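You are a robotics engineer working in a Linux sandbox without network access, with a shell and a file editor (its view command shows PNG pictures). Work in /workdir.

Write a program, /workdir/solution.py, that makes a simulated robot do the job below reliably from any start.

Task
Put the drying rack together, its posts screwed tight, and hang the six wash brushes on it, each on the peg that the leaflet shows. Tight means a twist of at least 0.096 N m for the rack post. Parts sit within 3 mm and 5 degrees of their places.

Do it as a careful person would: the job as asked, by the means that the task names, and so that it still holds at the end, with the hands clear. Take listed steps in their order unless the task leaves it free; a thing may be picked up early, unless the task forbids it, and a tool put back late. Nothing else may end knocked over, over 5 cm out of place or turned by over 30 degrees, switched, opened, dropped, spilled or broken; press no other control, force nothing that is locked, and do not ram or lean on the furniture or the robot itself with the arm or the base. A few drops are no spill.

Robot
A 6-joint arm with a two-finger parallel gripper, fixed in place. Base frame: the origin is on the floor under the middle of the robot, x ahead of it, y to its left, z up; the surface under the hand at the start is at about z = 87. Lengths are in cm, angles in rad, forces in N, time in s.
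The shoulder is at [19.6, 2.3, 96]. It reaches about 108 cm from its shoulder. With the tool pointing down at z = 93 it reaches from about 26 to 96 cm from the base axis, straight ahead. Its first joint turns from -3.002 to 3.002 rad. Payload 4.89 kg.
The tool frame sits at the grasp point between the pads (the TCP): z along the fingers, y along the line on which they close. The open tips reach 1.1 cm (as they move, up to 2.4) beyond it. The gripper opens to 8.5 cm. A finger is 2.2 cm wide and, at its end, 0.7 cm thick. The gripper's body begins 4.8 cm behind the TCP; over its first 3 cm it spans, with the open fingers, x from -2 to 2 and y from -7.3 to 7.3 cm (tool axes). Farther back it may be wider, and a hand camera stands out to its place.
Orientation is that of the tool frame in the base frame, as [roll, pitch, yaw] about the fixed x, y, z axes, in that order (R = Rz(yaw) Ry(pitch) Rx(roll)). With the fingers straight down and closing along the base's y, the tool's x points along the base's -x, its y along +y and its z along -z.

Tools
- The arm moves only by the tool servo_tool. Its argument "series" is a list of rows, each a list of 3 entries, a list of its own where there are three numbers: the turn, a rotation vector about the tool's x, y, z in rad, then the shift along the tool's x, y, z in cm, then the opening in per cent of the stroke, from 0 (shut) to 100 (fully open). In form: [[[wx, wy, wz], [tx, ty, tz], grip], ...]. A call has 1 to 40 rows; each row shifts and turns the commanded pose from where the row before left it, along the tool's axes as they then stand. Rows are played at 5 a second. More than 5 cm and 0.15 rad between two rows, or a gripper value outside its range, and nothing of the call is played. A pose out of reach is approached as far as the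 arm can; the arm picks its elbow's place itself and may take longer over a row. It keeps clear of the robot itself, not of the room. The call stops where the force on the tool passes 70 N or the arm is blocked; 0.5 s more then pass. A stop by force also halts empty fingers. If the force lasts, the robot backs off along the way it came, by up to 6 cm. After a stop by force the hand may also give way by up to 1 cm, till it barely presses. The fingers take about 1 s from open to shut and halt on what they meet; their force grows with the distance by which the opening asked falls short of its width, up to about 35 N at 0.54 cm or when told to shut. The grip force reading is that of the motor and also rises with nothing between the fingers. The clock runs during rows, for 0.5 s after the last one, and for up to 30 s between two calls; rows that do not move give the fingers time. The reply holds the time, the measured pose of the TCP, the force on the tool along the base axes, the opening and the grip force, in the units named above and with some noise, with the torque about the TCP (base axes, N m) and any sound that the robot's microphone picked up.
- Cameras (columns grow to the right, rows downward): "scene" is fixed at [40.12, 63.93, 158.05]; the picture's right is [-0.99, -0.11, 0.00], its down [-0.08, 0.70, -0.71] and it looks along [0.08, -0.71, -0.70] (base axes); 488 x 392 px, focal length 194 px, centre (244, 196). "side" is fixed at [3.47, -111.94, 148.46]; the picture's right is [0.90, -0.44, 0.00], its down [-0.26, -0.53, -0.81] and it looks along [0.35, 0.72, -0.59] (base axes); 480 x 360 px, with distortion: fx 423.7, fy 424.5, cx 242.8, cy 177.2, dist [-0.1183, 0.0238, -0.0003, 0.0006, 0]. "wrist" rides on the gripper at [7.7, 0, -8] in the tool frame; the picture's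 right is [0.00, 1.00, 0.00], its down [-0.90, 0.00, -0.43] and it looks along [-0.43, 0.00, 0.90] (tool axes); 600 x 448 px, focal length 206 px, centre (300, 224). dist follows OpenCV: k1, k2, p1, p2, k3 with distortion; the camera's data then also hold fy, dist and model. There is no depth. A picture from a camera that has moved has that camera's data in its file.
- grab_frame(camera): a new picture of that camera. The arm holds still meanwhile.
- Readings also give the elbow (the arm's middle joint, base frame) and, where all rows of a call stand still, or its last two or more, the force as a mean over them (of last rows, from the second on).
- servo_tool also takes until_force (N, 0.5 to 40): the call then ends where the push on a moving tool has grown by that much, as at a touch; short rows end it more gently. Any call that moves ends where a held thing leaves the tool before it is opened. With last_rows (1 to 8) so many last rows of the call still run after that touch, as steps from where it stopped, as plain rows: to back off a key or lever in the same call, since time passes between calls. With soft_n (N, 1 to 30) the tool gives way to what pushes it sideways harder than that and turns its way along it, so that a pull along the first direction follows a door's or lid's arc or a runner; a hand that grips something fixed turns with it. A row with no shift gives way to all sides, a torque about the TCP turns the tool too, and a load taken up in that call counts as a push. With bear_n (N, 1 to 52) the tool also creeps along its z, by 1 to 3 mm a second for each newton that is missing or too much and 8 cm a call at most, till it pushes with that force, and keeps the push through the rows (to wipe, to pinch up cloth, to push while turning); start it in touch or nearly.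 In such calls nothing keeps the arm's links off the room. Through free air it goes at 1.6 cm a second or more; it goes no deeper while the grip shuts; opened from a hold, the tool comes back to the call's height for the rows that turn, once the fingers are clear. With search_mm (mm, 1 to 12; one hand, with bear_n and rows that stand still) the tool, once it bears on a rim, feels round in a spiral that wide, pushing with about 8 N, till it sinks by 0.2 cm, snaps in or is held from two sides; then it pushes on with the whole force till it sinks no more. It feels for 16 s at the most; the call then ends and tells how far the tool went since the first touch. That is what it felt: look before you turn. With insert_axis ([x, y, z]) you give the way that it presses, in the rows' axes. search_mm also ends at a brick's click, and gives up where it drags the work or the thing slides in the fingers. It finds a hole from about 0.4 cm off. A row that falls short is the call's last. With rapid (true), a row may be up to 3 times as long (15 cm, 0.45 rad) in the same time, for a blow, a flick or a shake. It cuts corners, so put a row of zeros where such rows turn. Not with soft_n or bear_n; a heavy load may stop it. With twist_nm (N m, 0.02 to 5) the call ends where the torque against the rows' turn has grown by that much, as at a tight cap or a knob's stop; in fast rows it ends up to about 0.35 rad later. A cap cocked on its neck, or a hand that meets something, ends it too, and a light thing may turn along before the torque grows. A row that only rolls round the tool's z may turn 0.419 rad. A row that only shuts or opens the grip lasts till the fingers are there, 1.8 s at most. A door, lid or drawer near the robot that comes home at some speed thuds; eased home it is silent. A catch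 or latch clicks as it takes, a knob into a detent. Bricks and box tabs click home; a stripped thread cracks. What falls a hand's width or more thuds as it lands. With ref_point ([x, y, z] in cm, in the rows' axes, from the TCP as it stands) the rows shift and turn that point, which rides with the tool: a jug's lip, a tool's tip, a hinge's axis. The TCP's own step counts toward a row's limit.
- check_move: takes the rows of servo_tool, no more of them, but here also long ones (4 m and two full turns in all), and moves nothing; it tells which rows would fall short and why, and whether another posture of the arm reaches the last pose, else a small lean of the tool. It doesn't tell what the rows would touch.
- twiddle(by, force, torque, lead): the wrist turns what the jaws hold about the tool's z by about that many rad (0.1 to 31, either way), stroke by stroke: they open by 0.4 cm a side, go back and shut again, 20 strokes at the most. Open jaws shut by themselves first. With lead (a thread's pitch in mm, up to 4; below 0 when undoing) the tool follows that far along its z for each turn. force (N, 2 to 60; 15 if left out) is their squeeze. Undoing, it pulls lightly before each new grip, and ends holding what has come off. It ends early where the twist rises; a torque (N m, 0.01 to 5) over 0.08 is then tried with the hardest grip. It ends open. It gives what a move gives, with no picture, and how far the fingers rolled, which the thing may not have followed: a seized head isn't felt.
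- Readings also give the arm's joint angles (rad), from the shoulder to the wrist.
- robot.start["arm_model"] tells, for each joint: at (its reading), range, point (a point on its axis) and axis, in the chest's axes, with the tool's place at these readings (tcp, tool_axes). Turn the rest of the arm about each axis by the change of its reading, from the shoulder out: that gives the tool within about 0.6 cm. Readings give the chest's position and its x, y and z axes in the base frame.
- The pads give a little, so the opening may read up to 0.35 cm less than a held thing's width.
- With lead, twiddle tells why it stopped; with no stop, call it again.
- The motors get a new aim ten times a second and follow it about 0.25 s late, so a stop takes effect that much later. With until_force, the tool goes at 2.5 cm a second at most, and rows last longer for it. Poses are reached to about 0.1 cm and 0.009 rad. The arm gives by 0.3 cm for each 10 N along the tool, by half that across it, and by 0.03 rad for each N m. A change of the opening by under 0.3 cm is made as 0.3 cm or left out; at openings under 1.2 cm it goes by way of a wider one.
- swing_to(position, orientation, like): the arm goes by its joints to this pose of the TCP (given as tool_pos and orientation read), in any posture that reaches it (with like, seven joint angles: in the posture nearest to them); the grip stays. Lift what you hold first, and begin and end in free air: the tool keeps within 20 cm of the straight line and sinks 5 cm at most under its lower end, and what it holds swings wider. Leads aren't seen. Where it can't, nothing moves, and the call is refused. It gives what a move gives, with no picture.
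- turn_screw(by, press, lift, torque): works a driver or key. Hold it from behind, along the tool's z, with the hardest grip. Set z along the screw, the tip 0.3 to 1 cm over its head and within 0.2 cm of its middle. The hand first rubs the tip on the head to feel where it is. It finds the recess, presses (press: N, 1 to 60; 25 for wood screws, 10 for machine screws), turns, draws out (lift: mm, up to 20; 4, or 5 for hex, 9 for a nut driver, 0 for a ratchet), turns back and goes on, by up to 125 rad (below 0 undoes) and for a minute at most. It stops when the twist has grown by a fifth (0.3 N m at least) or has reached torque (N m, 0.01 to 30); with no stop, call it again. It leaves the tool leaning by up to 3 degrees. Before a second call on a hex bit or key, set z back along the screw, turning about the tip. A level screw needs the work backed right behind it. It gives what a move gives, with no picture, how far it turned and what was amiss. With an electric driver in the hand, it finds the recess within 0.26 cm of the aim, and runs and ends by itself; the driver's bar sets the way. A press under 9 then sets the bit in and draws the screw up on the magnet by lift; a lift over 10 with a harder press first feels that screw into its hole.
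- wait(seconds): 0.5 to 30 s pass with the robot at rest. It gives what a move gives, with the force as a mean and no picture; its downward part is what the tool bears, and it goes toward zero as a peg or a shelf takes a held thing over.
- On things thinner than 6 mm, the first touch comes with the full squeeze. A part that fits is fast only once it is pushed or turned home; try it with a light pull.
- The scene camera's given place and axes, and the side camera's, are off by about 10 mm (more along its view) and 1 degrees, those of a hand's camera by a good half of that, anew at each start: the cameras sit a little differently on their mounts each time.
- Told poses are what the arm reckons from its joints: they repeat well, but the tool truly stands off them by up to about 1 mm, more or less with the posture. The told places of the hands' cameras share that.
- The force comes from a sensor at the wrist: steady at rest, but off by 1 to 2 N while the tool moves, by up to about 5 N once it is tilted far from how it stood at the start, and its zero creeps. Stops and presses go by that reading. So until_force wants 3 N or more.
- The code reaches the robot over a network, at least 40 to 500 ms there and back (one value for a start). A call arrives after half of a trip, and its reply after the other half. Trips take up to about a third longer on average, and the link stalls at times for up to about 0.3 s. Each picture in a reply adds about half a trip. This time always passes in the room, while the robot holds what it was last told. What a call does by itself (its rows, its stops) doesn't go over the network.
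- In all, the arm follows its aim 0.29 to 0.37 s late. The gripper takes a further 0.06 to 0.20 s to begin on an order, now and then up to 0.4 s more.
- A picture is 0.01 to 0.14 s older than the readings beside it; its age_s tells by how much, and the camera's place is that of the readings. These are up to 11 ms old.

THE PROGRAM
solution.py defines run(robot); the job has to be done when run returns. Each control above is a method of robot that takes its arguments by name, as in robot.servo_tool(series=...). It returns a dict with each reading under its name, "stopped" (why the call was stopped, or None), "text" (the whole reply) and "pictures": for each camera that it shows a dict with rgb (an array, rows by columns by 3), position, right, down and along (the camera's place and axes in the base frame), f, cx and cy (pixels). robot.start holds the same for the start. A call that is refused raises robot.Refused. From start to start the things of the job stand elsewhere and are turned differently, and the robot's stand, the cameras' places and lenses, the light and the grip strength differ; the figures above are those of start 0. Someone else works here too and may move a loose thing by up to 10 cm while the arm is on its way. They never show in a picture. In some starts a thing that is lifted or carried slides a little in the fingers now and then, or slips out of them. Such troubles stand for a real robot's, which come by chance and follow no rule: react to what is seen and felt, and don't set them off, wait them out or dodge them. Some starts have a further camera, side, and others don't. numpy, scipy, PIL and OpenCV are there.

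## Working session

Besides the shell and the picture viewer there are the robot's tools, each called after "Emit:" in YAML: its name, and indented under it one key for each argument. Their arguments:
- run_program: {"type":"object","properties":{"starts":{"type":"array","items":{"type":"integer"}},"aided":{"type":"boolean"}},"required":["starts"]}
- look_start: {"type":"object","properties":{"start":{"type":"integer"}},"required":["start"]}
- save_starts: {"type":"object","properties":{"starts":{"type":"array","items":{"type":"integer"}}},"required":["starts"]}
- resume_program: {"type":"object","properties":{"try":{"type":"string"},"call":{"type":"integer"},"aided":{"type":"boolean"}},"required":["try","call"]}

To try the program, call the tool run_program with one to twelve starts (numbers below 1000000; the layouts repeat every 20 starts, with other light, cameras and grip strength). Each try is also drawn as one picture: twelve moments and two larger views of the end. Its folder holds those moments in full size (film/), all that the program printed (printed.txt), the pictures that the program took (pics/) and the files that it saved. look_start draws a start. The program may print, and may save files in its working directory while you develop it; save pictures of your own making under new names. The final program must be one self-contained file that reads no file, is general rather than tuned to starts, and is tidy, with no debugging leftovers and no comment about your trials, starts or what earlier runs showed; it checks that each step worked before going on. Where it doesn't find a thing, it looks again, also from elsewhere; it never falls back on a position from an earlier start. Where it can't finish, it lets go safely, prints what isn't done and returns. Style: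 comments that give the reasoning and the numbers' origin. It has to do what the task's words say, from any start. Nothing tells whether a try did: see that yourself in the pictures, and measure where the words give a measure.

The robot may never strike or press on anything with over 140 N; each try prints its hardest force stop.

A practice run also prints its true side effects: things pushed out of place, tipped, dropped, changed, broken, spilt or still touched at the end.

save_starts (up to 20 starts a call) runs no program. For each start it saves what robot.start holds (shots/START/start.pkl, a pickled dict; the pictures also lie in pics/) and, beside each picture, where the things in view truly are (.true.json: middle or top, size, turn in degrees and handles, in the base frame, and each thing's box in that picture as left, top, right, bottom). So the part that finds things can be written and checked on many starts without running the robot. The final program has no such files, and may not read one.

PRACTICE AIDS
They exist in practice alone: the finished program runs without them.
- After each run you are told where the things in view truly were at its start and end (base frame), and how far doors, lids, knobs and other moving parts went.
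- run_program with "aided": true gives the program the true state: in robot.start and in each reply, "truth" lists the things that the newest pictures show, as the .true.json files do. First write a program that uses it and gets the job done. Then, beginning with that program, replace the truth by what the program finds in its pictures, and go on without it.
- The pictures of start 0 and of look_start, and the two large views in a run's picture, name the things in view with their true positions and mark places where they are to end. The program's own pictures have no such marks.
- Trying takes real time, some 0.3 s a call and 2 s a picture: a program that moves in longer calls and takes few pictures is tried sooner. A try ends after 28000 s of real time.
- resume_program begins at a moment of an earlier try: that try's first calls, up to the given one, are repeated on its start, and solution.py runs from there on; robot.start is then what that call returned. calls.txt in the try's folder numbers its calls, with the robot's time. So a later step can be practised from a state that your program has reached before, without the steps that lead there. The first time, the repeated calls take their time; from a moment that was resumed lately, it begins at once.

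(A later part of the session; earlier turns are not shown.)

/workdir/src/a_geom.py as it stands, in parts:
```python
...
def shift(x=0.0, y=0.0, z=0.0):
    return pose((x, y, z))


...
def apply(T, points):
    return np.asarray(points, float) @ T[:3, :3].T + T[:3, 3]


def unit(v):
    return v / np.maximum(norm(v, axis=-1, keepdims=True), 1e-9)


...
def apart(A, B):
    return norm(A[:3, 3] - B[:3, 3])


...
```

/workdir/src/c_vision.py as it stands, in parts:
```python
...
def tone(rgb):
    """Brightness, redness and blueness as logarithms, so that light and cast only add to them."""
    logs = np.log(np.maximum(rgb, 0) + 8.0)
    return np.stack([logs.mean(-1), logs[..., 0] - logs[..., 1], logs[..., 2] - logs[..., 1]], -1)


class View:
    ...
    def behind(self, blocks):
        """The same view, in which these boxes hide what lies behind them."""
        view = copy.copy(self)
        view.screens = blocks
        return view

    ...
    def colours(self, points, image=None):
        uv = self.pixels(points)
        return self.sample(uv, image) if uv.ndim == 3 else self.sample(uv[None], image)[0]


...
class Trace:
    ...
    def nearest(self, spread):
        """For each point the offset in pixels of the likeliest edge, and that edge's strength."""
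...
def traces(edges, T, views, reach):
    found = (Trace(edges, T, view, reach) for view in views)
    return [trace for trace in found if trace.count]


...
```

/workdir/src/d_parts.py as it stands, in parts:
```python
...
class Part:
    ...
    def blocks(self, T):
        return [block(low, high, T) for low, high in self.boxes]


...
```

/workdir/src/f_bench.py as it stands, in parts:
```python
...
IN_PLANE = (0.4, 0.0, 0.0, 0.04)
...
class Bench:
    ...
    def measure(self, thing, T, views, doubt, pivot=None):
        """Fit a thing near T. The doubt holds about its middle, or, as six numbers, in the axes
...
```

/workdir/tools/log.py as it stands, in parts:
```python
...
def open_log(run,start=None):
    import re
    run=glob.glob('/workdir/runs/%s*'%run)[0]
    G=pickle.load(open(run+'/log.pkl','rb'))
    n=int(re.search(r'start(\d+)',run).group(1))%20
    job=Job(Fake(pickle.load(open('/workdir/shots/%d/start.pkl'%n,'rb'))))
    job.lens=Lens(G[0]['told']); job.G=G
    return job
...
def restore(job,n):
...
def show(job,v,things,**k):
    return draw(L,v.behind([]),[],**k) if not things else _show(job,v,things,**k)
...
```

```bash
cd /workdir && ls runs/016_start0; grep -n "==\|fit \|spot\|: the" runs/016_start0/printed.txt | cut -c1-190 | head -150
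```

```text
calls.txt
film
film.png
log.pkl
pics
printed.txt
solution.py
1:== find the desk #0 cpu 1
33:== survey #20 cpu 12
40:      spot post cpu 1.1 [[ 48.2 -36.2  88.2] s0.75 l0.84 n723] [[ 47.8 -29.8  88.2] s0.75 l0.78 n773] [[ 57.1 -35.5  88.2] s0.34 l0.65 n516]
41:      spot post cpu 1.0 [[ 47.8 -29.8  88.2] s0.75 l0.78 n773] [[ 57.1 -35.5  88.2] s0.34 l0.73 n386] [[ 60.3 -35.   88.2] s0.32 l0.66 n411]
42:      spot holder cpu 1.0 [[ 48. -33.  87.] s0.86 l0.86 n376] [[ 32.4 -27.8  87. ] s0.49 l0.58 n455] [[ 31.4 -35.9  87. ] s0.38 l0.54 n588]
43:      spot dish cpu 1.9 [[ 36.4 -69.5  87. ] s0.78 l0.94 n481] [[ 36.8 -56.6  87. ] s0.74 l0.92 n618] [[ 55.6 -42.8  87. ] s0.52 l0.81 n595]
44:      spot dish cpu 1.8 [[ 36.8 -56.6  87. ] s0.74 l0.92 n618] [[ 55.6 -42.8  87. ] s0.52 l0.81 n595] [[ 36.5 -61.3  87. ] s0.43 l0.69 n364]
45:      spot rail cpu 3.3 [[ 29.3 -60.8  87. ] s0.71 l0.85 n1388] [[ 29.  -56.9  87. ] s0.56 l0.81 n1348] [[ 29.5 -64.4  87. ] s0.53 l0.84 n1378]
46:      spot red brush cpu 1.8 [[ 37.  -35.5  88.5] s0.84 l0.94 n702] [[ 28.2 -35.9  88.5] s0.39 l0.89 n710] [[  6.6 -39.9  88.5] s0.21 l0.02 n119]
47:      spot yellow brush cpu 1.8 [[ 36.4 -23.2  88.5] s0.86 l0.90 n424] [[ 28.1 -23.5  88.5] s0.35 l0.81 n436] [[ 37.7 -43.5  88.5] s0.56 l0.02 n543]
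48:      spot green brush cpu 1.7 [[ 37.3 -43.7  88.5] s0.79 l0.77 n515] [[ 29.4 -44.1  88.5] s0.34 l0.71 n506] [[ 37.1 -39.6  88.5] s0.63 l0.01 n643]
49:      spot blue brush cpu 2.5 [[ 36.6 -27.2  88.5] s0.83 l0.95 n442] [[ 29.  -27.5  88.5] s0.44 l0.88 n463] [[ 37.1 -39.5  88.5] s0.67 l0.01 n610]
50:      spot white brush cpu 2.8 [[ 37.1 -39.6  88.5] s0.88 l0.96 n577] [[ 29.7 -39.9  88.5] s0.53 l0.89 n576] [[ 56.2 -45.3  88.5] s0.53 l0.71 n283]
51:      spot black brush cpu 2.5 [[ 36.7 -31.3  88.5] s0.79 l0.93 n490] [[ 28.7 -31.7  88.5] s0.54 l0.94 n479] [[ 19.5 -26.2  88.5] s0.33 l0.68 n262]
52:== turn the base #26 cpu 35
53:== left dish #26 cpu 35
57:      fit dish v[13] s0.34 l0.83 n215 step [ 0.215 -0.491  0.     0.    -0.    -0.002] mid [ 37.281 -56.392  87.796]
58:left dish: the dish is not where it was
63:      fit dish v[14, 15] s0.60 l0.77 n390 step [ 0.211 -0.707  0.313  0.015 -0.011  0.001] mid [ 37.51  -56.398  88.109]
68:      fit dish v[14, 15, 16, 17] s0.54 l0.71 n931 step [-0.001 -0.131 -0.202 -0.09  -0.01  -0.   ] mid [ 37.564 -56.404  87.903]
69:      fit dish v[16, 17] s0.52 l0.65 n551 step [ 0.004 -0.004 -0.036 -0.003  0.    -0.   ] mid [ 37.567 -56.399  87.867]
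70:      fit dish v[16, 17] s0.44 l0.65 n363 step [ 0.019  0.045 -0.016 -0.    -0.     0.001] mid [ 37.519 -56.387  87.887]
71:      fit dish v[16, 17] s0.52 l0.65 n546 step [ 0.002 -0.004 -0.023 -0.002  0.001  0.   ] mid [ 37.568 -56.401  87.88 ]
72:      fit dish v[16, 17] s0.44 l0.65 n363 step [ 0.019  0.045 -0.016 -0.    -0.     0.001] mid [ 37.519 -56.387  87.887]
73:      fit dish v[16, 17] s0.52 l0.65 n546 step [ 0.002 -0.004 -0.023 -0.002  0.001  0.   ] mid [ 37.568 -56.401  87.88 ]
74:      fit post v[14, 15] s0.74 l0.84 n369 step [-0.035 -0.056  0.     0.     0.    -0.001] mid [ 48.185 -36.247  97.566]
75:      fit post v[14, 15] s0.81 l0.82 n184 step [ 0.02   0.094  0.    -0.    -0.     0.   ] mid [ 47.839 -29.698  97.566]
76:      fit holder v[14, 15] s0.87 l0.89 n169 step [ 0.006  0.053 -0.    -0.     0.     0.004] mid [ 47.962 -32.977  88.116]
77:      fit dish v[14, 15] s0.69 l0.94 n345 step [ 0.193 -0.2   -0.     0.    -0.     0.001] mid [ 36.637 -69.253  87.796]
78:      fit dish v[14, 15] s0.57 l0.78 n391 step [ 0.016  0.014  0.001 -0.     0.    -0.001] mid [ 37.549 -56.389  87.903]
79:      fit rail v[14, 15] s0.76 l0.86 n901 step [0.044 0.006 0.    0.    0.    0.   ] mid [ 27.753 -60.961  87.766]
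80:      fit red brush v[14, 15] s0.88 l0.94 n250 step [-0.034 -0.011  0.    -0.    -0.    -0.003] mid [ 30.296 -35.77   88.516]
81:      fit yellow brush v[14, 15] s0.87 l0.78 n170 step [-0.016  0.034  0.    -0.    -0.     0.002] mid [ 29.916 -23.445  88.516]
82:      fit green brush v[14, 15] s0.88 l0.96 n322 step [-0.023 -0.005  0.    -0.    -0.     0.001] mid [ 31.079 -43.958  88.516]
83:      fit blue brush v[14, 15] s0.87 l0.95 n151 step [-0.046  0.007 -0.    -0.     0.    -0.005] mid [ 30.479 -27.492  88.516]
84:      fit white brush v[14, 15] s0.89 l0.98 n275 step [-0.022  0.007  0.    -0.    -0.     0.001] mid [ 31.284 -39.834  88.516]
85:      fit black brush v[14, 15] s0.81 l0.88 n133 step [-0.007 -0.027 -0.    -0.     0.    -0.005] mid [ 31.12  -31.636  88.516]
88:      fit dish v[18] s0.49 l0.76 n184 step [ 0.053  0.02   0.     0.    -0.     0.001] mid [ 37.542 -56.352  87.903]
89:left dish: the dish is not where it was
94:      fit dish v[19, 20] s0.54 l0.80 n393 step [ 0.109 -0.01   0.186  0.009 -0.006 -0.001] mid [ 37.564 -56.304  88.092]
95:      spot dish cpu 1.8 [[ 37.5 -53.7  87.2] s0.86 l0.94 n424] [[ 37.5 -53.7  87.2] s0.86 l0.94 n442] [[ 33.4 -68.8  88.7] s0.51 l0.90 n314]
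100:      fit dish v[19, 20, 21, 22] s0.89 l0.89 n754 step [ 0.035  0.014 -0.169  0.009 -0.034 -0.002] mid [ 37.454 -53.719  87.84 ]
101:      fit dish v[21, 22] s0.94 l0.84 n364 step [-0.005 -0.002 -0.022  0.     0.002 -0.   ] mid [ 37.456 -53.721  87.818]
102:      fit dish v[21, 22] s0.94 l0.83 n363 step [ 0.011  0.001 -0.023 -0.    -0.    -0.   ] mid [ 37.453 -53.708  87.818]
103:      fit dish v[21, 22] s0.94 l0.84 n364 step [-0.004 -0.002 -0.02   0.     0.001 -0.   ] mid [ 37.456 -53.722  87.821]
104:      fit post v[19, 20] s0.73 l0.84 n368 step [ 0.012 -0.005  0.     0.     0.    -0.001] mid [ 48.232 -36.196  97.566]
105:      fit post v[19, 20] s0.81 l0.84 n183 step [ 0.09   0.204  0.    -0.    -0.     0.   ] mid [ 47.908 -29.588  97.566]
106:      fit holder v[19, 20] s0.87 l0.92 n169 step [ 0.022  0.072 -0.    -0.     0.     0.011] mid [ 47.943 -32.961  88.116]
107:      fit dish v[19, 20] s0.65 l0.95 n334 step [ 0.198 -0.221 -0.    -0.    -0.     0.006] mid [ 36.658 -69.247  87.796]
108:      fit dish v[19, 20] s0.89 l0.94 n373 step [-0.007  0.005  0.     0.    -0.     0.002] mid [ 37.449 -53.715  87.818]
109:      fit rail v[19, 20] s0.80 l0.86 n1107 step [ 0.01   0.013 -0.    -0.     0.     0.001] mid [ 27.758 -60.929  87.766]
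110:      fit red brush v[19, 20] s0.86 l0.95 n245 step [ 0.001  0.018  0.    -0.    -0.    -0.003] mid [ 30.329 -35.736  88.516]
111:      fit yellow brush v[19, 20] s0.87 l0.78 n170 step [ 0.018  0.067  0.    -0.    -0.     0.001] mid [ 29.948 -23.403  88.516]
112:      fit green brush v[19, 20] s0.88 l0.96 n322 step [-0.029  0.018  0.    -0.    -0.     0.   ] mid [ 31.072 -43.933  88.516]
113:      fit blue brush v[19, 20] s0.88 l0.96 n151 step [-0.007  0.044 -0.    -0.     0.    -0.004] mid [ 30.517 -27.458  88.516]
114:      fit white brush v[19, 20] s0.88 l0.98 n269 step [-0.009  0.034  0.    -0.    -0.     0.001] mid [ 31.296 -39.811  88.516]
115:      fit black brush v[19, 20] s0.80 l0.86 n133 step [-0.004  0.003  0.    -0.    -0.    -0.006] mid [ 31.121 -31.601  88.516]
118:      fit dish v[23] s0.90 l0.91 n185 step [-0.032  0.03  -0.     0.    -0.    -0.   ] mid [ 37.424 -53.741  87.818]
125:      fit dish v[24] s0.78 l0.88 n147 step [0.011 0.054 0.033 0.001 0.003 0.008] mid [ 44.623 -56.126  90.718]
126:      fit dish v[24] s0.82 l0.90 n144 step [ 0.198  0.061  0.095 -0.003 -0.014  0.012] mid [ 44.61  -55.952  90.779]
127:      fit base v[24] s0.79 l0.89 n254 step [ 0.086 -0.01   0.    -0.     0.     0.002] mid [ 46.422 -61.982  88.566]
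130:      fit dish v[25] s0.83 l0.90 n143 step [ 0.002  0.002  0.001 -0.001 -0.     0.001] mid [ 44.583 -56.161  90.717]
131:      fit dish v[25] s0.83 l0.90 n144 step [-0.002 -0.     0.    -0.003  0.     0.001] mid [ 44.583 -56.165  90.716]
132:      fit base v[25] s0.79 l0.89 n252 step [ 0.016 -0.013  0.     0.    -0.    -0.   ] mid [ 46.409 -61.998  88.566]
137:    #59 servo t128 12 {'until_force': 4.0} [44.6, -53.11, 91.84] F [-0.3, -0.8, 0.7] w 4.0 stopped in row 10: the force on the tool changed by as much as was ask 
144:      fit base v[26] s0.76 l0.96 n344 step [-0.215 -0.142 -0.    -0.     0.     0.002] mid [ 46.264 -61.786  88.566]
145:      fit dish v[26] s0.79 l0.91 n197 step [-0.024 -0.039 -0.     0.     0.    -0.006] mid [ 44.413 -55.996  89.046]
146:== right dish #63 cpu 42
149:      fit dish v[27] s0.86 l0.89 n182 step [-0.079  0.073  0.     0.     0.     0.   ] mid [ 36.374 -69.534  87.796]
154:    #70 servo t160 6  [44.62, -67.62, 92.87] F [-0.7, -0.4, 0.1] w 3.36 stopped in row 6: the held thing left the tool; the commanded pose is  
155:right dish: the arm did not get through: stopped in row 6: the held thing left the tool
161:      fit dish v[28, 29] s0.82 l0.88 n458 step [ 0.111  0.232 -0.537  0.127  0.007  0.005] mid [ 44.508 -67.55   90.063]
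166:      fit dish v[28, 29, 30, 31] s0.88 l0.83 n823 step [-0.004 -0.418 -0.782 -0.153 -0.004 -0.001] mid [ 44.693 -67.559  89.239]
167:      fit dish v[30, 31] s0.90 l0.76 n362 step [-0.005  0.013 -0.011  0.009 -0.009 -0.   ] mid [ 44.687 -67.572  89.228]
168:      fit dish v[30, 31] s0.90 l0.76 n362 step [-0.009  0.012 -0.012 -0.    -0.    -0.   ] mid [ 44.681 -67.568  89.228]
169:      fit dish v[30, 31] s0.90 l0.76 n362 step [-0.006  0.004 -0.007  0.003 -0.002 -0.001] mid [ 44.691 -67.568  89.232]
170:      fit post v[28, 29] s0.90 l0.80 n74 step [-0.092 -0.268  0.    -0.    -0.    -0.   ] mid [ 48.128 -36.46   97.566]
171:      fit post v[28, 29] s0.00 l0.00 n0 step [ 0. -0.  0. -0. -0.  0.] mid [ 47.818 -29.792  97.566]
172:      fit holder v[28, 29] s0.74 l0.89 n88 step [-0.021  0.028 -0.     0.    -0.    -0.002] mid [ 47.989 -33.001  88.116]
173:      fit dish v[28, 29] s0.88 l0.91 n461 step [ 0.03   0.003  0.    -0.     0.     0.002] mid [ 44.677 -67.539  89.228]
174:      fit rail v[28, 29] s0.83 l0.74 n967 step [ 0.063 -0.006 -0.    -0.     0.     0.001] mid [ 27.743 -60.983  87.766]
175:      fit red brush v[28, 29] s0.96 l0.82 n70 step [-0.058  0.039 -0.    -0.     0.     0.005] mid [ 30.272 -35.773  88.516]
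176:      fit yellow brush v[28, 29] s0.00 l0.00 n0 step [-0. -0.  0.  0.  0.  0.] mid [ 29.933 -23.467  88.516]
177:      fit green brush v[28, 29] s0.95 l0.90 n109 step [-0.027  0.026 -0.    -0.     0.    -0.002] mid [ 31.073 -43.914  88.516]
178:      fit blue brush v[28, 29] s0.00 l0.00 n0 step [ 0.  0.  0.  0. -0. -0.] mid [ 30.527 -27.524  88.516]
179:      fit white brush v[28, 29] s0.95 l0.99 n102 step [-0.032  0.05  -0.    -0.     0.     0.003] mid [ 31.273 -39.804  88.516]
180:      fit black brush v[28, 29] s0.00 l0.00 n0 step [0. 0. 0. 0. 0. 0.] mid [ 31.127 -31.638  88.516]
181:== draw the base near #79 cpu 43
182:== right post #79 cpu 43
185:      fit post v[32] s0.77 l0.62 n220 step [ 0.025  0.048 -0.    -0.    -0.    -0.   ] mid [ 48.245 -36.144  97.566]
192:      fit post v[33] s0.79 l0.88 n165 step [ 0.003 -0.011  0.046 -0.001 -0.001  0.   ] mid [ 48.732 -69.334 100.452]
193:      fit post v[33] s0.73 l0.88 n162 step [-0.27  -0.165  0.252 -0.015  0.024  0.   ] mid [ 48.77  -69.313 100.655]
194:      fit base v[33] s0.89 l0.76 n251 step [-0.104 -0.039 -0.    -0.     0.    -0.002] mid [ 46.224 -61.682  88.566]
199:    #89 servo t198 15 {'until_force': 4.0} [48.87, -69.24, 104.42] F [3.0, -0.5, -1.1] w 2.0 stopped in row 10: the force on the tool changed by as much as was ask 
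210:      fit base v[34] s0.75 l0.60 n249 step [-0.01   0.012 -0.    -0.     0.    -0.001] mid [ 46.236 -61.672  88.566]
211:      fit post v[34] s0.82 l0.86 n241 step [-0.068 -0.103 -0.     0.     0.    -0.   ] mid [ 48.659 -69.164  98.316]
212:== left post #97 cpu 44
215:      fit post v[35] s0.76 l0.57 n227 step [-0.051  0.022 -0.    -0.    -0.     0.001] mid [ 47.767 -29.77   97.566]
222:      fit post v[36] s0.80 l0.82 n165 step [ 0.096 -0.017  0.023 -0.002 -0.002 -0.   ] mid [ 48.378 -54.062 100.51 ]
223:      fit post v[36] s0.81 l0.82 n165 step [ 0.103 -0.016  0.062 -0.002  0.    -0.   ] mid [ 48.354 -54.062 100.549]
224:      fit base v[36] s0.69 l0.86 n462 step [-0.01  -0.01  -0.    -0.    -0.     0.004] mid [ 46.225 -61.662  88.566]
231:    #109 servo t339 15 {'until_force': 4.0} [48.54, -54.06, 104.43] F [0.5, -0.2, -0.1] w 2.0 stopped in row 12: the force on the tool changed by as much as was ask 
242:      fit base v[37] s0.71 l0.68 n561 step [ 0.017  0.038  0.    -0.    -0.    -0.002] mid [ 46.263 -61.679  88.566]
243:      fit post v[37] s0.84 l0.67 n245 step [-0.055 -0.095 -0.     0.    -0.     0.   ] mid [ 48.43  -53.983  98.316]
244:== rail #117 cpu 45
248:      fit rail v[38] s0.79 l0.74 n454 step [ 0.046 -0.034 -0.    -0.    -0.     0.   ] mid [ 27.713 -60.967  87.766]
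256:      fit rail v[39] s0.75 l0.58 n270 step [-0.024 -0.048  0.059 -0.007  0.001  0.002] mid [ 43.104 -61.751 109.499]
257:      fit rail v[39] s0.78 l0.57 n270 step [-0.021 -0.069  0.044 -0.021 -0.004  0.002] mid [ 43.094 -61.75  109.506]
258:      fit base v[39] s0.63 l0.70 n201 step [-0.024 -0.029 -0.    -0.     0.    -0.006] mid [ 46.234 -61.655  88.566]
261:      fit rail v[40] s0.75 l0.54 n271 step [ 0.003 -0.006 -0.022 -0.003  0.003 -0.   ] mid [ 47.068 -61.725 109.446]
262:      fit rail v[40] s0.76 l0.53 n271 step [ 0.    -0.014 -0.05  -0.009  0.005  0.   ] mid [ 47.065 -61.725 109.429]
263:      fit base v[40] s0.98 l0.90 n62 step [-0.019  0.013  0.     0.    -0.     0.001] mid [ 46.247 -61.636  88.566]
268:    #131 servo t476 18 {'until_force': 4.0} [48.74, -61.68, 108.52] F [0.3, -0.3, -0.1] w 2.41 stopped in row 18: the force on the tool changed by as much as was ask 
274:      fit base v[41] s0.26 l0.17 n545 step [-0.025  0.008  0.    -0.    -0.     0.001] mid [ 46.255 -61.611  88.566]
275:      fit rail v[41] s0.68 l0.69 n398 step [ 0.054  0.105  0.    -0.    -0.     0.   ] mid [ 47.203 -61.678 106.616]
276:== red brush #134 cpu 46
280:      fit red brush v[42] s0.78 l0.30 n287 step [-0.086  0.005  0.     0.    -0.    -0.001] mid [ 30.243 -35.767  88.516]
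281:red brush: the red brush is not where it was
286:      fit red brush v[43, 44] s0.89 l0.92 n531 step [ 0.019  0.023 -0.287  0.025  0.033 -0.   ] mid [ 30.351 -35.751  88.445]
291:      fit red brush v[43, 44, 45, 46] s0.88 l0.95 n1058 step [-0.004 -0.03   0.053 -0.022 -0.009 -0.001] mid [ 30.348 -35.775  88.435]
292:      fit red brush v[45, 46] s0.89 l0.97 n526 step [-0.003 -0.009  0.013 -0.003 -0.002 -0.   ] mid [ 30.345 -35.783  88.436]
293:      fit red brush v[45, 46] s0.89 l0.97 n526 step [-0.043 -0.013  0.011 -0.     0.    -0.001] mid [ 30.306 -35.785  88.447]
294:      fit red brush v[45, 46] s0.89 l0.97 n526 step [-0.002 -0.008  0.007 -0.001 -0.001 -0.   ] mid [ 30.347 -35.782  88.435]
295:      fit holder v[43, 44] s0.86 l0.82 n322 step [-0.002  0.015 -0.    -0.     0.     0.003] mid [ 48.001 -32.982  88.116]
296:      fit red brush v[43, 44] s0.88 l0.92 n532 step [ 0.027  0.032 -0.     0.     0.     0.001] mid [ 30.332 -35.76   88.447]
297:      fit yellow brush v[43, 44] s0.84 l0.92 n346 step [ 0.021 -0.011 -0.    -0.     0.    -0.002] mid [ 29.954 -23.463  88.516]
298:      fit green brush v[43, 44] s0.76 l0.53 n332 step [-0.     0.008  0.     0.    -0.    -0.001] mid [ 31.101 -43.937  88.516]
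299:      fit blue brush v[43, 44] s0.83 l0.94 n314 step [ 0.013  0.002 -0.    -0.     0.     0.001] mid [ 30.54  -27.525  88.516]
300:      fit white brush v[43, 44] s0.89 l0.91 n372 step [-0.011 -0.024 -0.    -0.     0.    -0.002] mid [ 31.296 -39.851  88.516]
301:      fit black brush v[43, 44] s0.80 l0.91 n317 step [-0.022 -0.013 -0.     0.     0.    -0.003] mid [ 31.105 -31.637  88.516]
304:      fit red brush v[47] s0.84 l0.29 n284 step [-0.094  0.015  0.     0.    -0.     0.002] mid [ 30.212 -35.784  88.447]
305:red brush: the red brush is not where it was
310:      fit red brush v[48, 49] s0.90 l0.92 n532 step [ 0.039  0.035 -0.13  -0.001  0.024  0.003] mid [ 30.346 -35.765  88.478]
315:      fit red brush v[48, 49, 50, 51] s0.88 l0.95 n1056 step [-0.011 -0.045  0.023 -0.049 -0.007 -0.002] mid [ 30.337 -35.798  88.454]
316:      fit red brush v[50, 51] s0.88 l0.97 n527 step [ 0.002 -0.012  0.001 -0.002 -0.    -0.   ] mid [ 30.339 -35.808  88.452]
317:      fit red brush v[50, 51] s0.87 l0.97 n527 step [-0.021 -0.001 -0.019 -0.     0.    -0.001] mid [ 30.315 -35.794  88.434]
318:      fit red brush v[50, 51] s0.88 l0.97 n527 step [ 0.002 -0.011 -0.    -0.001 -0.    -0.   ] mid [ 30.34  -35.807  88.452]
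319:      fit holder v[48, 49] s0.86 l0.82 n323 step [ 0.004  0.003  0.    -0.     0.     0.002] mid [ 48.013 -32.975  88.116]
320:      fit red brush v[48, 49] s0.89 l0.92 n532 step [ 0.007  0.039 -0.     0.     0.     0.002] mid [ 30.321 -35.766  88.434]
321:      fit yellow brush v[48, 49] s0.86 l0.93 n346 step [ 0.019 -0.007 -0.    -0.     0.    -0.003] mid [ 29.952 -23.456  88.516]
322:      fit green brush v[48, 49] s0.77 l0.52 n332 step [ 0.002  0.007  0.     0.    -0.     0.   ] mid [ 31.104 -43.945  88.516]
323:      fit blue brush v[48, 49] s0.81 l0.95 n314 step [ 0.024  0.002 -0.    -0.     0.     0.   ] mid [ 30.552 -27.523  88.516]
324:      fit white brush v[48, 49] s0.88 l0.91 n372 step [ 0.003 -0.031 -0.    -0.     0.    -0.003] mid [ 31.31  -39.853  88.516]
325:      fit black brush v[48, 49] s0.84 l0.90 n313 step [-0.01  -0.009 -0.     0.     0.    -0.002] mid [ 31.116 -31.635  88.516]
328:      fit red brush v[52] s0.81 l0.29 n287 step [-0.113  0.038  0.     0.    -0.     0.001] mid [ 30.201 -35.766  88.434]
329:red brush: the red brush is not where it was
334:      fit red brush v[53, 54] s0.90 l0.93 n531 step [ 0.024  0.033 -0.166 -0.003  0.029  0.002] mid [ 30.341 -35.773  88.459]
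339:      fit red brush v[53, 54, 55, 56] s0.89 l0.95 n1056 step [-0.004 -0.026  0.057 -0.028 -0.012 -0.001] mid [ 30.338 -35.79   88.438]
340:      fit red brush v[55, 56] s0.88 l0.97 n526 step [ 0.004 -0.008  0.002 -0.    -0.001 -0.   ] mid [ 30.341 -35.796  88.431]
341:      fit red brush v[55, 56] s0.88 l0.97 n527 step [-0.023 -0.004 -0.008 -0.     0.    -0.001] mid [ 30.315 -35.789  88.43 ]
```

```bash
cd /workdir && cat tools/log.py tools/layouts.py; cat build.sh dev.sh; ls tools my | head -80
```

```text
from dev import *
L=load('a_geom','b_arm','c_vision','c_search','d_parts','e_room','f_bench','g_job'); globals().update(L)
class Fake:
    def __init__(s,start): s.start=start
def open_log(run,start=None):
    import re
    run=glob.glob('/workdir/runs/%s*'%run)[0]
    G=pickle.load(open(run+'/log.pkl','rb'))
    n=int(re.search(r'start(\d+)',run).group(1))%20
    job=Job(Fake(pickle.load(open('/workdir/shots/%d/start.pkl'%n,'rb'))))
    job.lens=Lens(G[0]['told']); job.G=G
    return job
def view_of(job,n):
    g=job.G[n]
    v=View(dict(rgb=cv2.imdecode(g['jpg'],1),f=g['f'],cx=g['centre'][0]+.5,cy=g['centre'][1]+.5),g['hand'],g['width'],job.lens); v.n=n; v.truth=g['truth']
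    return v
def restore(job,n):
    g=job.G[n]
    job.lens.mount=g['mount']; job.lens.doubt_px=g['doubt_px']; job.desk=g['desk']; job.fixtures=list(g['fixtures'])
    for t,(T,lost,seat) in zip(job.things,g['state']): t.T,t.lost,t.seat=T,lost,seat
    job.held=job.things[g['held']] if g['held'] is not None else None; job.hold=g['hold']
    if g['grip']:
        job.grip=Grip((0,0,0),1,1); vars(job.grip).update(g['grip'])
    job.arm.T=g['hand'].copy(); job.arm.aim=g['hand'].copy(); job.arm.width=g['width']
    return view_of(job,n)
def show(job,v,things,**k):
    return draw(L,v.behind([]),[],**k) if not things else _show(job,v,things,**k)
def _show(job,view,things,k=3,pad=20,label=None,gamma=1,crop=True):
    im=cv2.resize(np.clip(255*(view.rgb[:,:,::-1]/255)**gamma,0,255).astype(np.uint8),None,fx=k,fy=k,interpolation=cv2.INTER_CUBIC); allp=[]
    for th in things:
        th,T=th if isinstance(th,tuple) else (th,th.T)
        v=view.behind(job.blocks(th,*[o for o in job.things if o.lost]))
        t=Trace(th.part.edges,T,v,3)
        if not t.count: continue
        o,s=t.nearest(0.7); allp.append(t.uv)
        for p,oo,ss in zip(t.uv,o,s):
            cv2.circle(im,tuple(np.rint(((p+0.5)*k-0.5)*8).astype(int)),7,(0,255,0) if abs(oo)<0.6 and ss>0.3 else (255,0,255),-1,cv2.LINE_AA,3)
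    if crop and allp:
        p=np.vstack(allp); a=np.maximum(p.min(0)-pad,0).astype(int)*k; b=(p.max(0)+pad).astype(int)*k
        im=im[a[1]:b[1],a[0]:b[0]].copy()
    cv2.putText(im,label or 'v%d'%view.n,(5,18),0,.55,(0,255,255),2)
    return im
import json,glob,pickle,numpy as np
def layout(s):
    th={}
    for f in sorted(glob.glob(f'/workdir/shots/{s}/pics/*.true.json')):
        j=json.load(open(f)); j=j if isinstance(j,list) else j.get('things',j)
        for t in j: th[(t['name'],tuple(t['centre']))]=t
    return list(th.values()),pickle.load(open(f'/workdir/shots/{s}/start.pkl','rb'))
#!/bin/bash
cd /workdir; (for n in "$@"; do cat src/$n.py; done) > solution.py; python3 -c "import ast;ast.parse(open('solution.py').read())"
#!/bin/bash
cd /workdir; ./build.sh a_geom b_arm c_vision c_search d_parts e_room f_bench g_job x_dev "$@"
my:
c.png
d.png
leaf.png
m_side_0.png
m_side_1.png
m_wrist_0.png
m_wrist_1.png
m_wrist_2.png
o.png
o2.png
s.png
z.png

tools:
ba0.py
ba1.py
c.py
cal.pkl
crop.py
data.py
dev.py
layouts.py
log.py
model.py
montage0.py
ortho.py
sheet.py
t1.py
t10.py
t11.py
t12.py
t13.py
t13.txt
t14.py
t15.py
t2.py
t3.py
t4.py
t5.py
t6.py
t7.py
t8.py
t9.py
z.py
```

```bash
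cd /workdir/tools && cat dev.py && cat > t16.py <<'E'
from log import *
job=open_log('016')
ims=[]
for n,th in ((42,job.brushes[0]),(13,job.dishes[0]),(18,job.dishes[0]),(41,job.rail)):
    v=restore(job,n)
    ims.append(show(job,v,[th],k=2,crop=False))
    if n==42:
        p=apply(th.T,th.part.paint); print((tone(v.colours(p))-v.wood)[::4], v.colours(p)[::4], v.wood)
cv2.imwrite('../my/s.png',np.vstack([np.hstack(ims[:2]),np.hstack(ims[2:])])[::1,::1])
E
python3 t16.py
```

```text
import pickle,cv2,numpy as np,sys,glob
np.set_printoptions(precision=3,suppress=True,linewidth=200)
def load(*names):
    g={}
    exec(compile(''.join(open(f'/workdir/src/{n}.py').read() for n in names),'lib','exec'),g)
    return g
def old_views(L,run,mode='mix'):
    S=[s for s in pickle.load(open(run+'/shots.pkl','rb'))]
    W=[s for s in S if s['pic']['rgb'].shape[1]==600]
    M=[np.linalg.inv(L['pose'](s['p'],s['R']))@L['told_camera'](s['pic']) for s in W]
    st=np.array([L['step_between'](M[0],m) for m in M])
    lens=L['Lens'](M[0]@L['nudge'](np.median(st,0))); lens.mount[:3,3]=[7.7,0,-8]
    V=[]
    for s in S:
        H=L['pose'](s['p'],s['R']); C=L['told_camera'](s['pic'])@np.linalg.inv(lens.mount)
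        if mode=='mix': H[:3,:3]=C[:3,:3]
        if mode=='cam': H=C; H[:3,3]-=[-0.012,0.081,-0.01]
        v=L['View'](s['pic'],H,8.5 if s['gw'] is None else s['gw'],lens) if s['pic']['rgb'].shape[1]==600 else None
        if v: v.tag=s['tag']
        V.append(v)
    return V,lens,st
def draw(L,view,items,k=3,crop=True,pad=15,mask=False,label=None,gamma=1):
    im=cv2.resize(np.clip(255*(view.rgb[:,:,::-1]/255)**gamma,0,255).astype(np.uint8),None,fx=k,fy=k,interpolation=cv2.INTER_CUBIC)
    allp=[]
    for e,T in items:
        t=L['Trace'](e,T,view,3)
        if not t.count: continue
        o,s=t.nearest(0.7); allp.append(t.uv)
        for p,oo,ss in zip(t.uv,o,s):
            good=abs(oo)<0.6 and ss>0.3
            cv2.circle(im,tuple(np.rint(((p+0.5)*k-0.5)*8).astype(int)),6,(0,255,0) if good else (255,0,255),-1,cv2.LINE_AA,3)
    if mask:
        m=cv2.resize(view.free(),None,fx=k,fy=k,interpolation=cv2.INTER_NEAREST)
        im[cv2.morphologyEx(m,cv2.MORPH_GRADIENT,np.ones((2,2),np.uint8))>0]=(255,255,0)
    if crop and allp:
        p=np.vstack(allp); a=np.maximum(p.min(0)-pad,0).astype(int)*k; b=(p.max(0)+pad).astype(int)*k
        im=im[a[1]:b[1],a[0]:b[0]].copy()
    if label: cv2.putText(im,label,(5,18),0,.55,(0,255,255),2)
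    return im
def tile(ims,out,W=1800):
    rows=[[]];w=0
    for i in ims:
        if w+i.shape[1]>W and rows[-1]: rows.append([]);w=0
        rows[-1].append(i[:,:W]);w+=i.shape[1]
    R=[]
    for r in rows:
        H=max(i.shape[0] for i in r); r=np.hstack([cv2.copyMakeBorder(i,0,H-i.shape[0],0,0,0) for i in r]); R.append(r)
    W=max(r.shape[1] for r in R)
    cv2.imwrite(out,np.vstack([cv2.copyMakeBorder(r,0,2,0,W-r.shape[1],0) for r in R]))
[[-0.25   0.602  0.16 ]
 [-0.267  0.611  0.148]
 [-0.263  0.603  0.147]
 [-0.281  0.612  0.142]
 [-0.251  0.594  0.151]
 [-0.266  0.6    0.147]
 [-0.29   0.624  0.156]
 [-0.334  0.655  0.139]
 [-0.354  0.674  0.136]
 [-0.404  0.739  0.137]] [[197.781  81.977  64.781]
 [196.489  80.583  62.781]
 [196.258  81.25   63.258]
 [194.047  79.453  61.453]
 [197.062  82.414  64.477]
 [195.152  81.035  63.076]
 [193.022  78.009  61.29 ]
 [189.397  73.897  56.844]
 [188.094  71.785  55.031]
 [186.795  66.301  50.758]] [ 4.955  0.225 -0.372]
```

View /workdir/my/s.png

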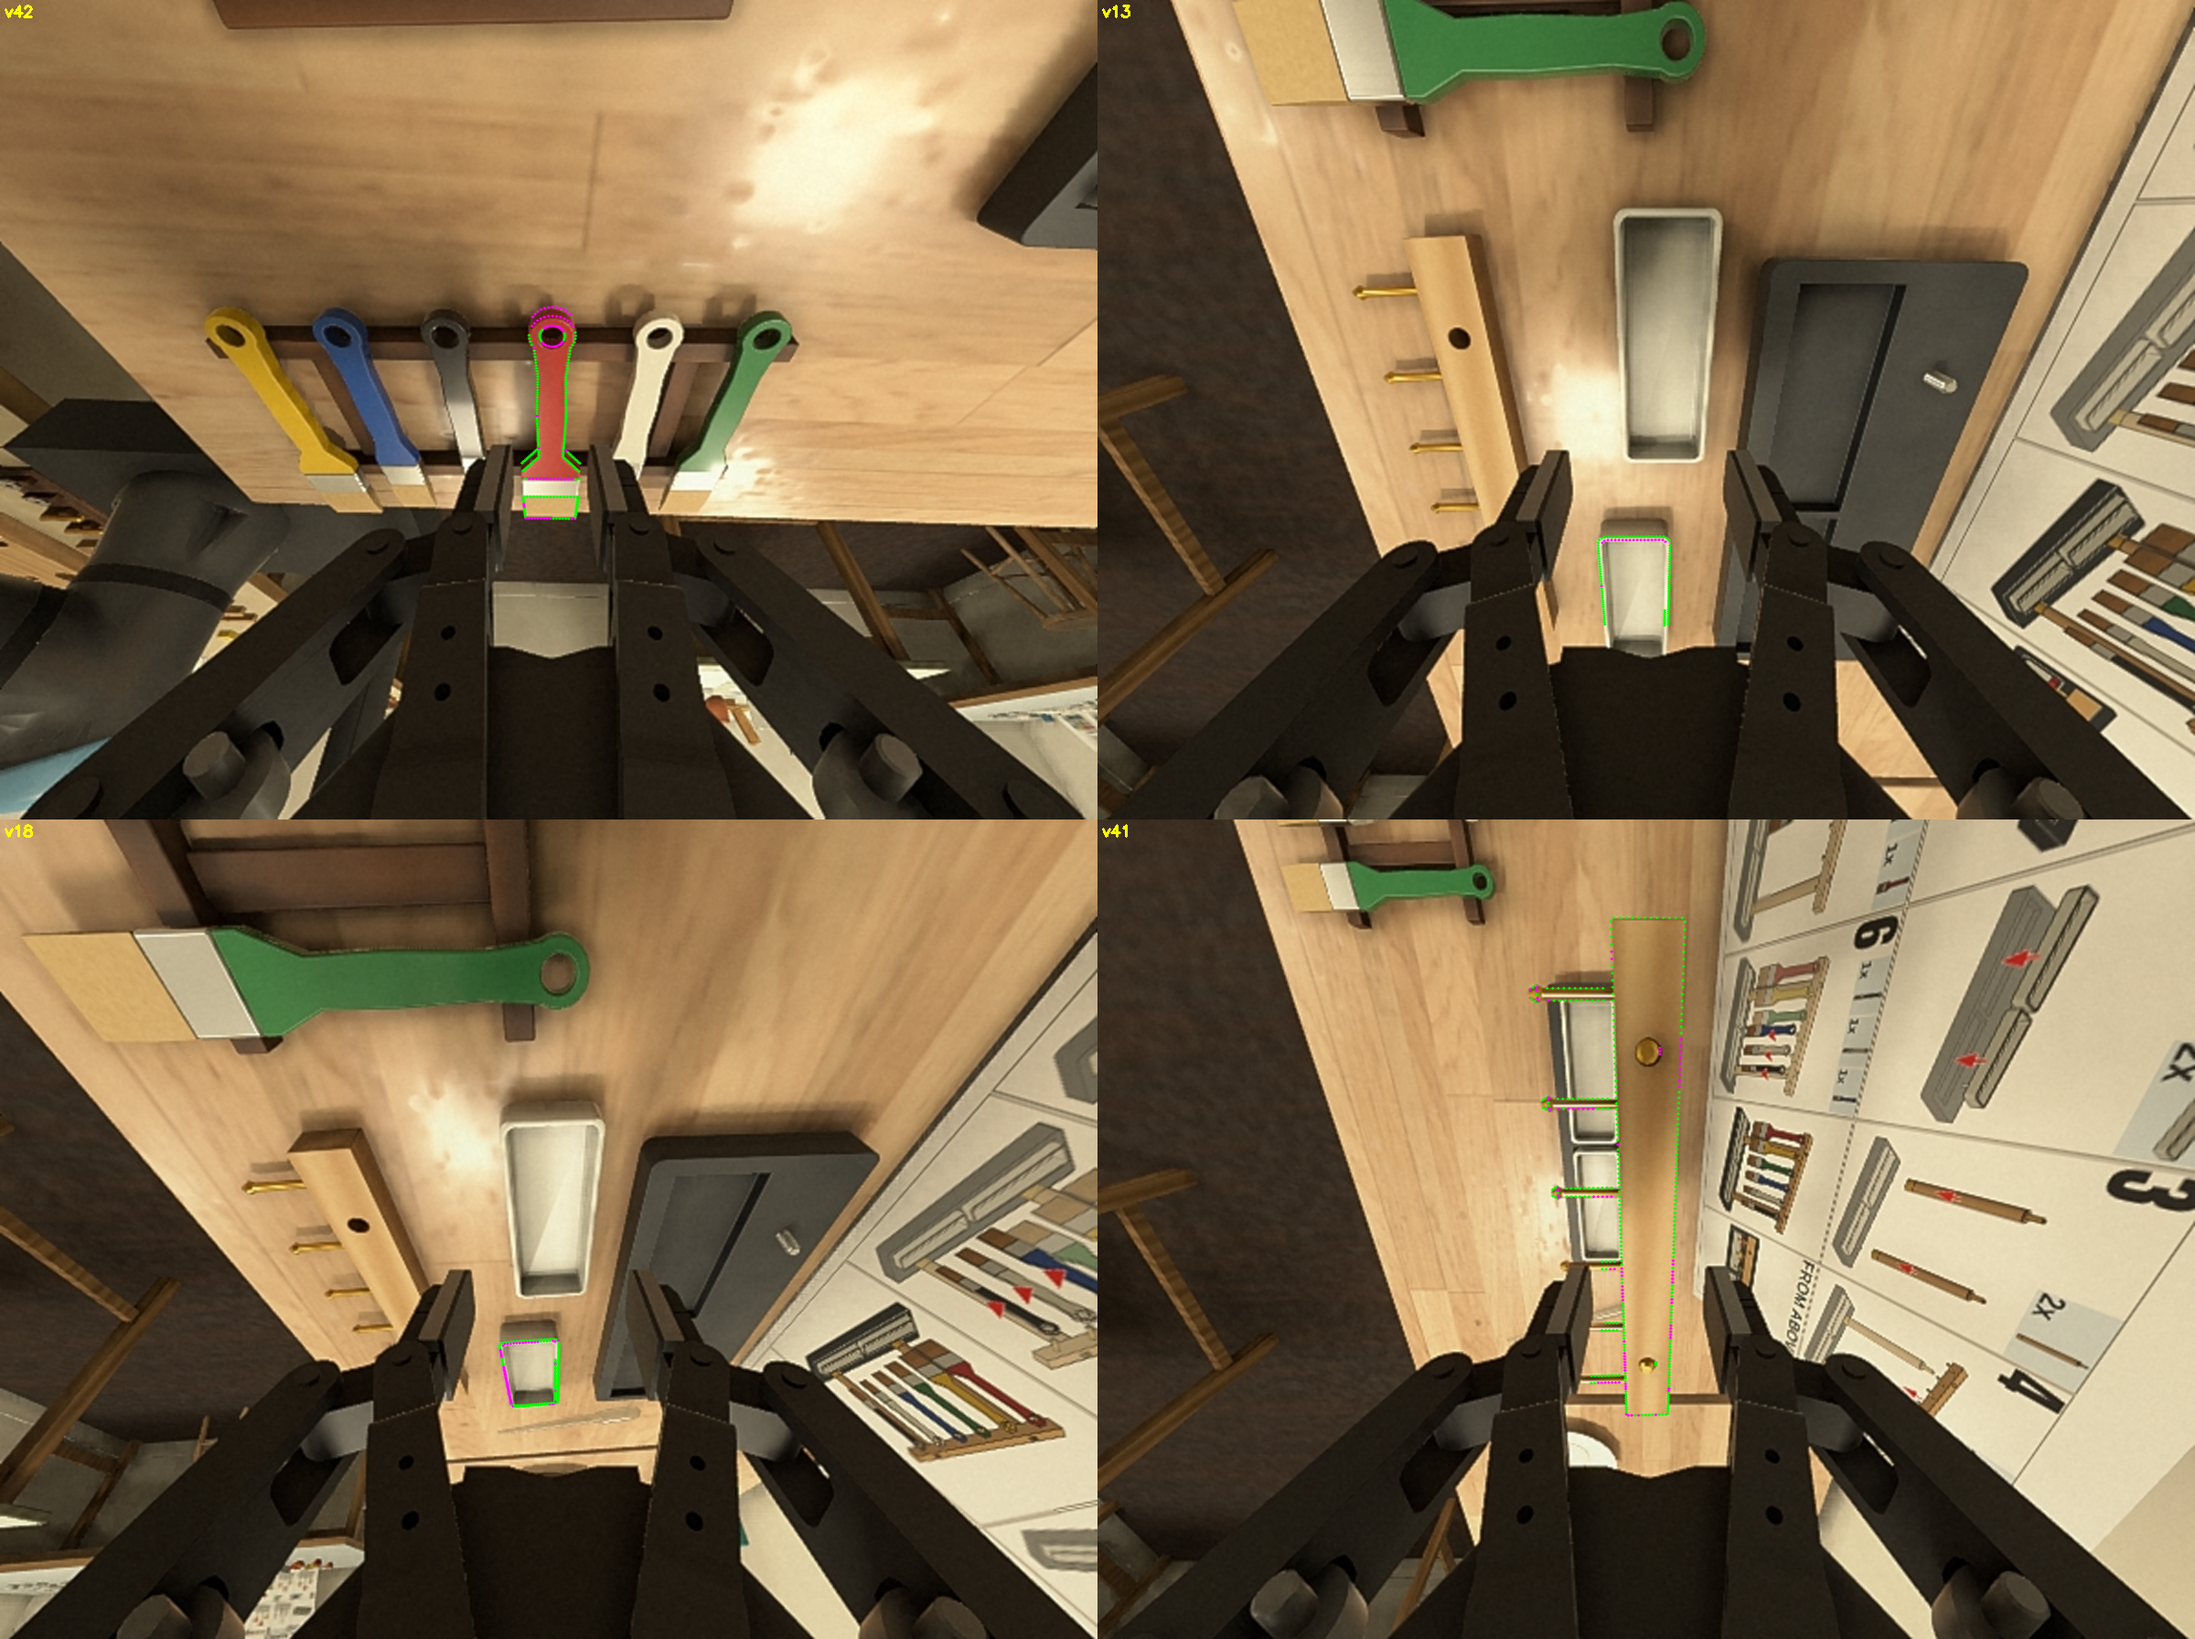

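```bash
cd /workdir/tools && cat > t17.py <<'E'
from log import *
import scipy.linalg as sl
def worst(job,thing,T,views,c=4.0):
    screens=job.blocks(thing,*(o for o in job.things if o.lost))
    tr=traces(thing.part.edges,T,[v.behind(screens) for v in views],3.0)
    if not tr: return 0,0,0
    J=unit(np.vstack([t.by_part[:,:3] for t in tr])); o,s=(np.concatenate(c_) for c_ in zip(*[t.nearest(0.7) for t in tr]))
    h=s*np.exp(-0.5*(o/0.6)**2)
    A=J.T@(J*h[:,None])+c*h.mean()*np.eye(3); B=J.T@J+c*np.eye(3)
    return h.mean(), sl.eigh(A,B)[0][0], len(h)
job=open_log('016')
rng=np.random.default_rng(0)
res={}
for n in list(range(19,60)):
    v=restore(job,n)
    for th in job.things:
        if th.T is None or (th.lost and th is not job.held): continue
        if th in job.dishes and n<23 and th is job.dishes[0]: continue
        f=job.measure(th,th.T,[v],IN_PLANE)
        if f.count<100: continue
        m,w,c=worst(job,th,f.T,[v])
        res.setdefault((th.part.name.split()[-1],'true'),[]).append((m,w,n))
        if th in job.posts: continue
        for d in (1.5,-3,5):
            g=job.measure(th,f.T@shift(d),[v],IN_PLANE)
            if g.count<60 or apart(g.T,f.T)<0.5: continue
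            m,w,c=worst(job,th,g.T,[v])
            res.setdefault((th.part.name.split()[-1],'false'),[]).append((m,w,n))
for k in sorted(res):
    a=np.array(res[k]); q=(0,5,25,50,75,95,100)
    print(k,len(a),'mean',np.percentile(a[:,0],q).round(2),'worst',np.percentile(a[:,1],q).round(2),'avg',np.percentile(a[:,:2].mean(1),q).round(2))
E
time python3 t17.py; sed -n 128,145p ../runs/016_start0/printed.txt | cut -c1-220
```

```text
('base', 'false') 108 mean [0.16 0.32 0.44 0.53 0.61 0.71 0.95] worst [0.06 0.09 0.13 0.17 0.27 0.5  0.95] avg [0.12 0.22 0.29 0.35 0.44 0.58 0.95]
('base', 'true') 36 mean [0.48 0.55 0.69 0.76 0.86 0.93 0.95] worst [0.26 0.37 0.59 0.65 0.81 0.89 0.95] avg [0.37 0.47 0.65 0.7  0.84 0.91 0.95]
('brush', 'false') 401 mean [0.13 0.22 0.3  0.36 0.41 0.51 0.77] worst [0.06 0.1  0.16 0.2  0.25 0.37 0.46] avg [0.1  0.17 0.24 0.28 0.34 0.42 0.61]
('brush', 'true') 134 mean [0.66 0.77 0.81 0.85 0.88 0.92 0.98] worst [0.55 0.62 0.7  0.74 0.81 0.9  0.97] avg [0.61 0.71 0.76 0.79 0.84 0.91 0.98]
('dish', 'false') 128 mean [0.19 0.39 0.49 0.55 0.64 0.77 0.82] worst [0.05 0.08 0.12 0.16 0.26 0.51 0.76] avg [0.14 0.27 0.32 0.36 0.43 0.6  0.77]
('dish', 'true') 44 mean [0.62 0.64 0.77 0.82 0.87 0.9  0.92] worst [0.41 0.6  0.7  0.73 0.82 0.88 0.89] avg [0.59 0.61 0.74 0.77 0.84 0.89 0.9 ]
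('holder', 'false') 33 mean [0.3  0.36 0.44 0.48 0.61 0.63 0.69] worst [0.07 0.08 0.09 0.13 0.18 0.26 0.42] avg [0.2  0.23 0.27 0.31 0.37 0.44 0.52]
('holder', 'true') 11 mean [0.76 0.76 0.79 0.85 0.86 0.87 0.87] worst [0.68 0.68 0.72 0.77 0.8  0.82 0.83] avg [0.72 0.72 0.75 0.81 0.83 0.85 0.85]
('post', 'true') 16 mean [0.21 0.59 0.76 0.77 0.88 0.89 0.89] worst [0.17 0.24 0.56 0.6  0.87 0.89 0.89] avg [0.19 0.43 0.66 0.68 0.88 0.89 0.89]
('rail', 'false') 71 mean [0.37 0.39 0.48 0.52 0.58 0.73 0.87] worst [0.04 0.06 0.11 0.18 0.32 0.45 0.52] avg [0.23 0.24 0.3  0.36 0.45 0.56 0.67]
('rail', 'true') 24 mean [0.69 0.7  0.75 0.78 0.82 0.92 0.95] worst [0.56 0.59 0.63 0.66 0.69 0.74 0.8 ] avg [0.62 0.65 0.69 0.72 0.75 0.84 0.86]
    #56 servo t124 2  [44.56, -53.11, 93.15] F [-0.6, -0.1, -0.6] w 4.0  
    #57 view 25
      fit dish v[25] s0.83 l0.90 n143 step [ 0.002  0.002  0.001 -0.001 -0.     0.001] mid [ 44.583 -56.161  90.717]
      fit dish v[25] s0.83 l0.90 n144 step [-0.002 -0.     0.    -0.003  0.     0.001] mid [ 44.583 -56.165  90.716]
      fit base v[25] s0.79 l0.89 n252 step [ 0.016 -0.013  0.     0.    -0.    -0.   ] mid [ 46.409 -61.998  88.566]
    #58 servo t126 2  [44.59, -53.22, 93.12] F [-0.9, 0.3, -1.2] w 4.0  
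      offset [0.042 0.008 1.641]
      offset [0.042 0.008 1.641]
      offset [0.042 0.008 1.641]
    #59 servo t128 12 {'until_force': 4.0} [44.6, -53.11, 91.84] F [-0.3, -0.8, 0.7] w 4.0 stopped in row 10: the force on the tool changed by as much as was ask 
      offset [-0.058  0.025  0.37 ]
    #60 servo t146 8 {'bear_n': 10, 'search_mm': 4} [44.42, -52.69, 91.5] F [-6.5, -1.5, 7.8] w 4.0  [('the tool went since the first touch', '[-0.18, 0.41, -0.33]')]
      offset [-0.491 -0.191  0.021]
    #61 servo t147 2  [44.41, -52.69, 91.5] F [-0.4, -0.4, -0.7] w 5.39  
    #62 servo t149 6  [44.59, -50.96, 95.82] F [-0.7, -0.1, -1.2] w 5.39  
    #63 view 26
      fit base v[26] s0.76 l0.96 n344 step [-0.215 -0.142 -0.    -0.     0.     0.002] mid [ 46.264 -61.786  88.566]
      fit dish v[26] s0.79 l0.91 n197 step [-0.024 -0.039 -0.     0.     0.    -0.006] mid [ 44.413 -55.996  89.046]
real	1m6.328s
user	2m7.977s
sys	0m1.733s
```

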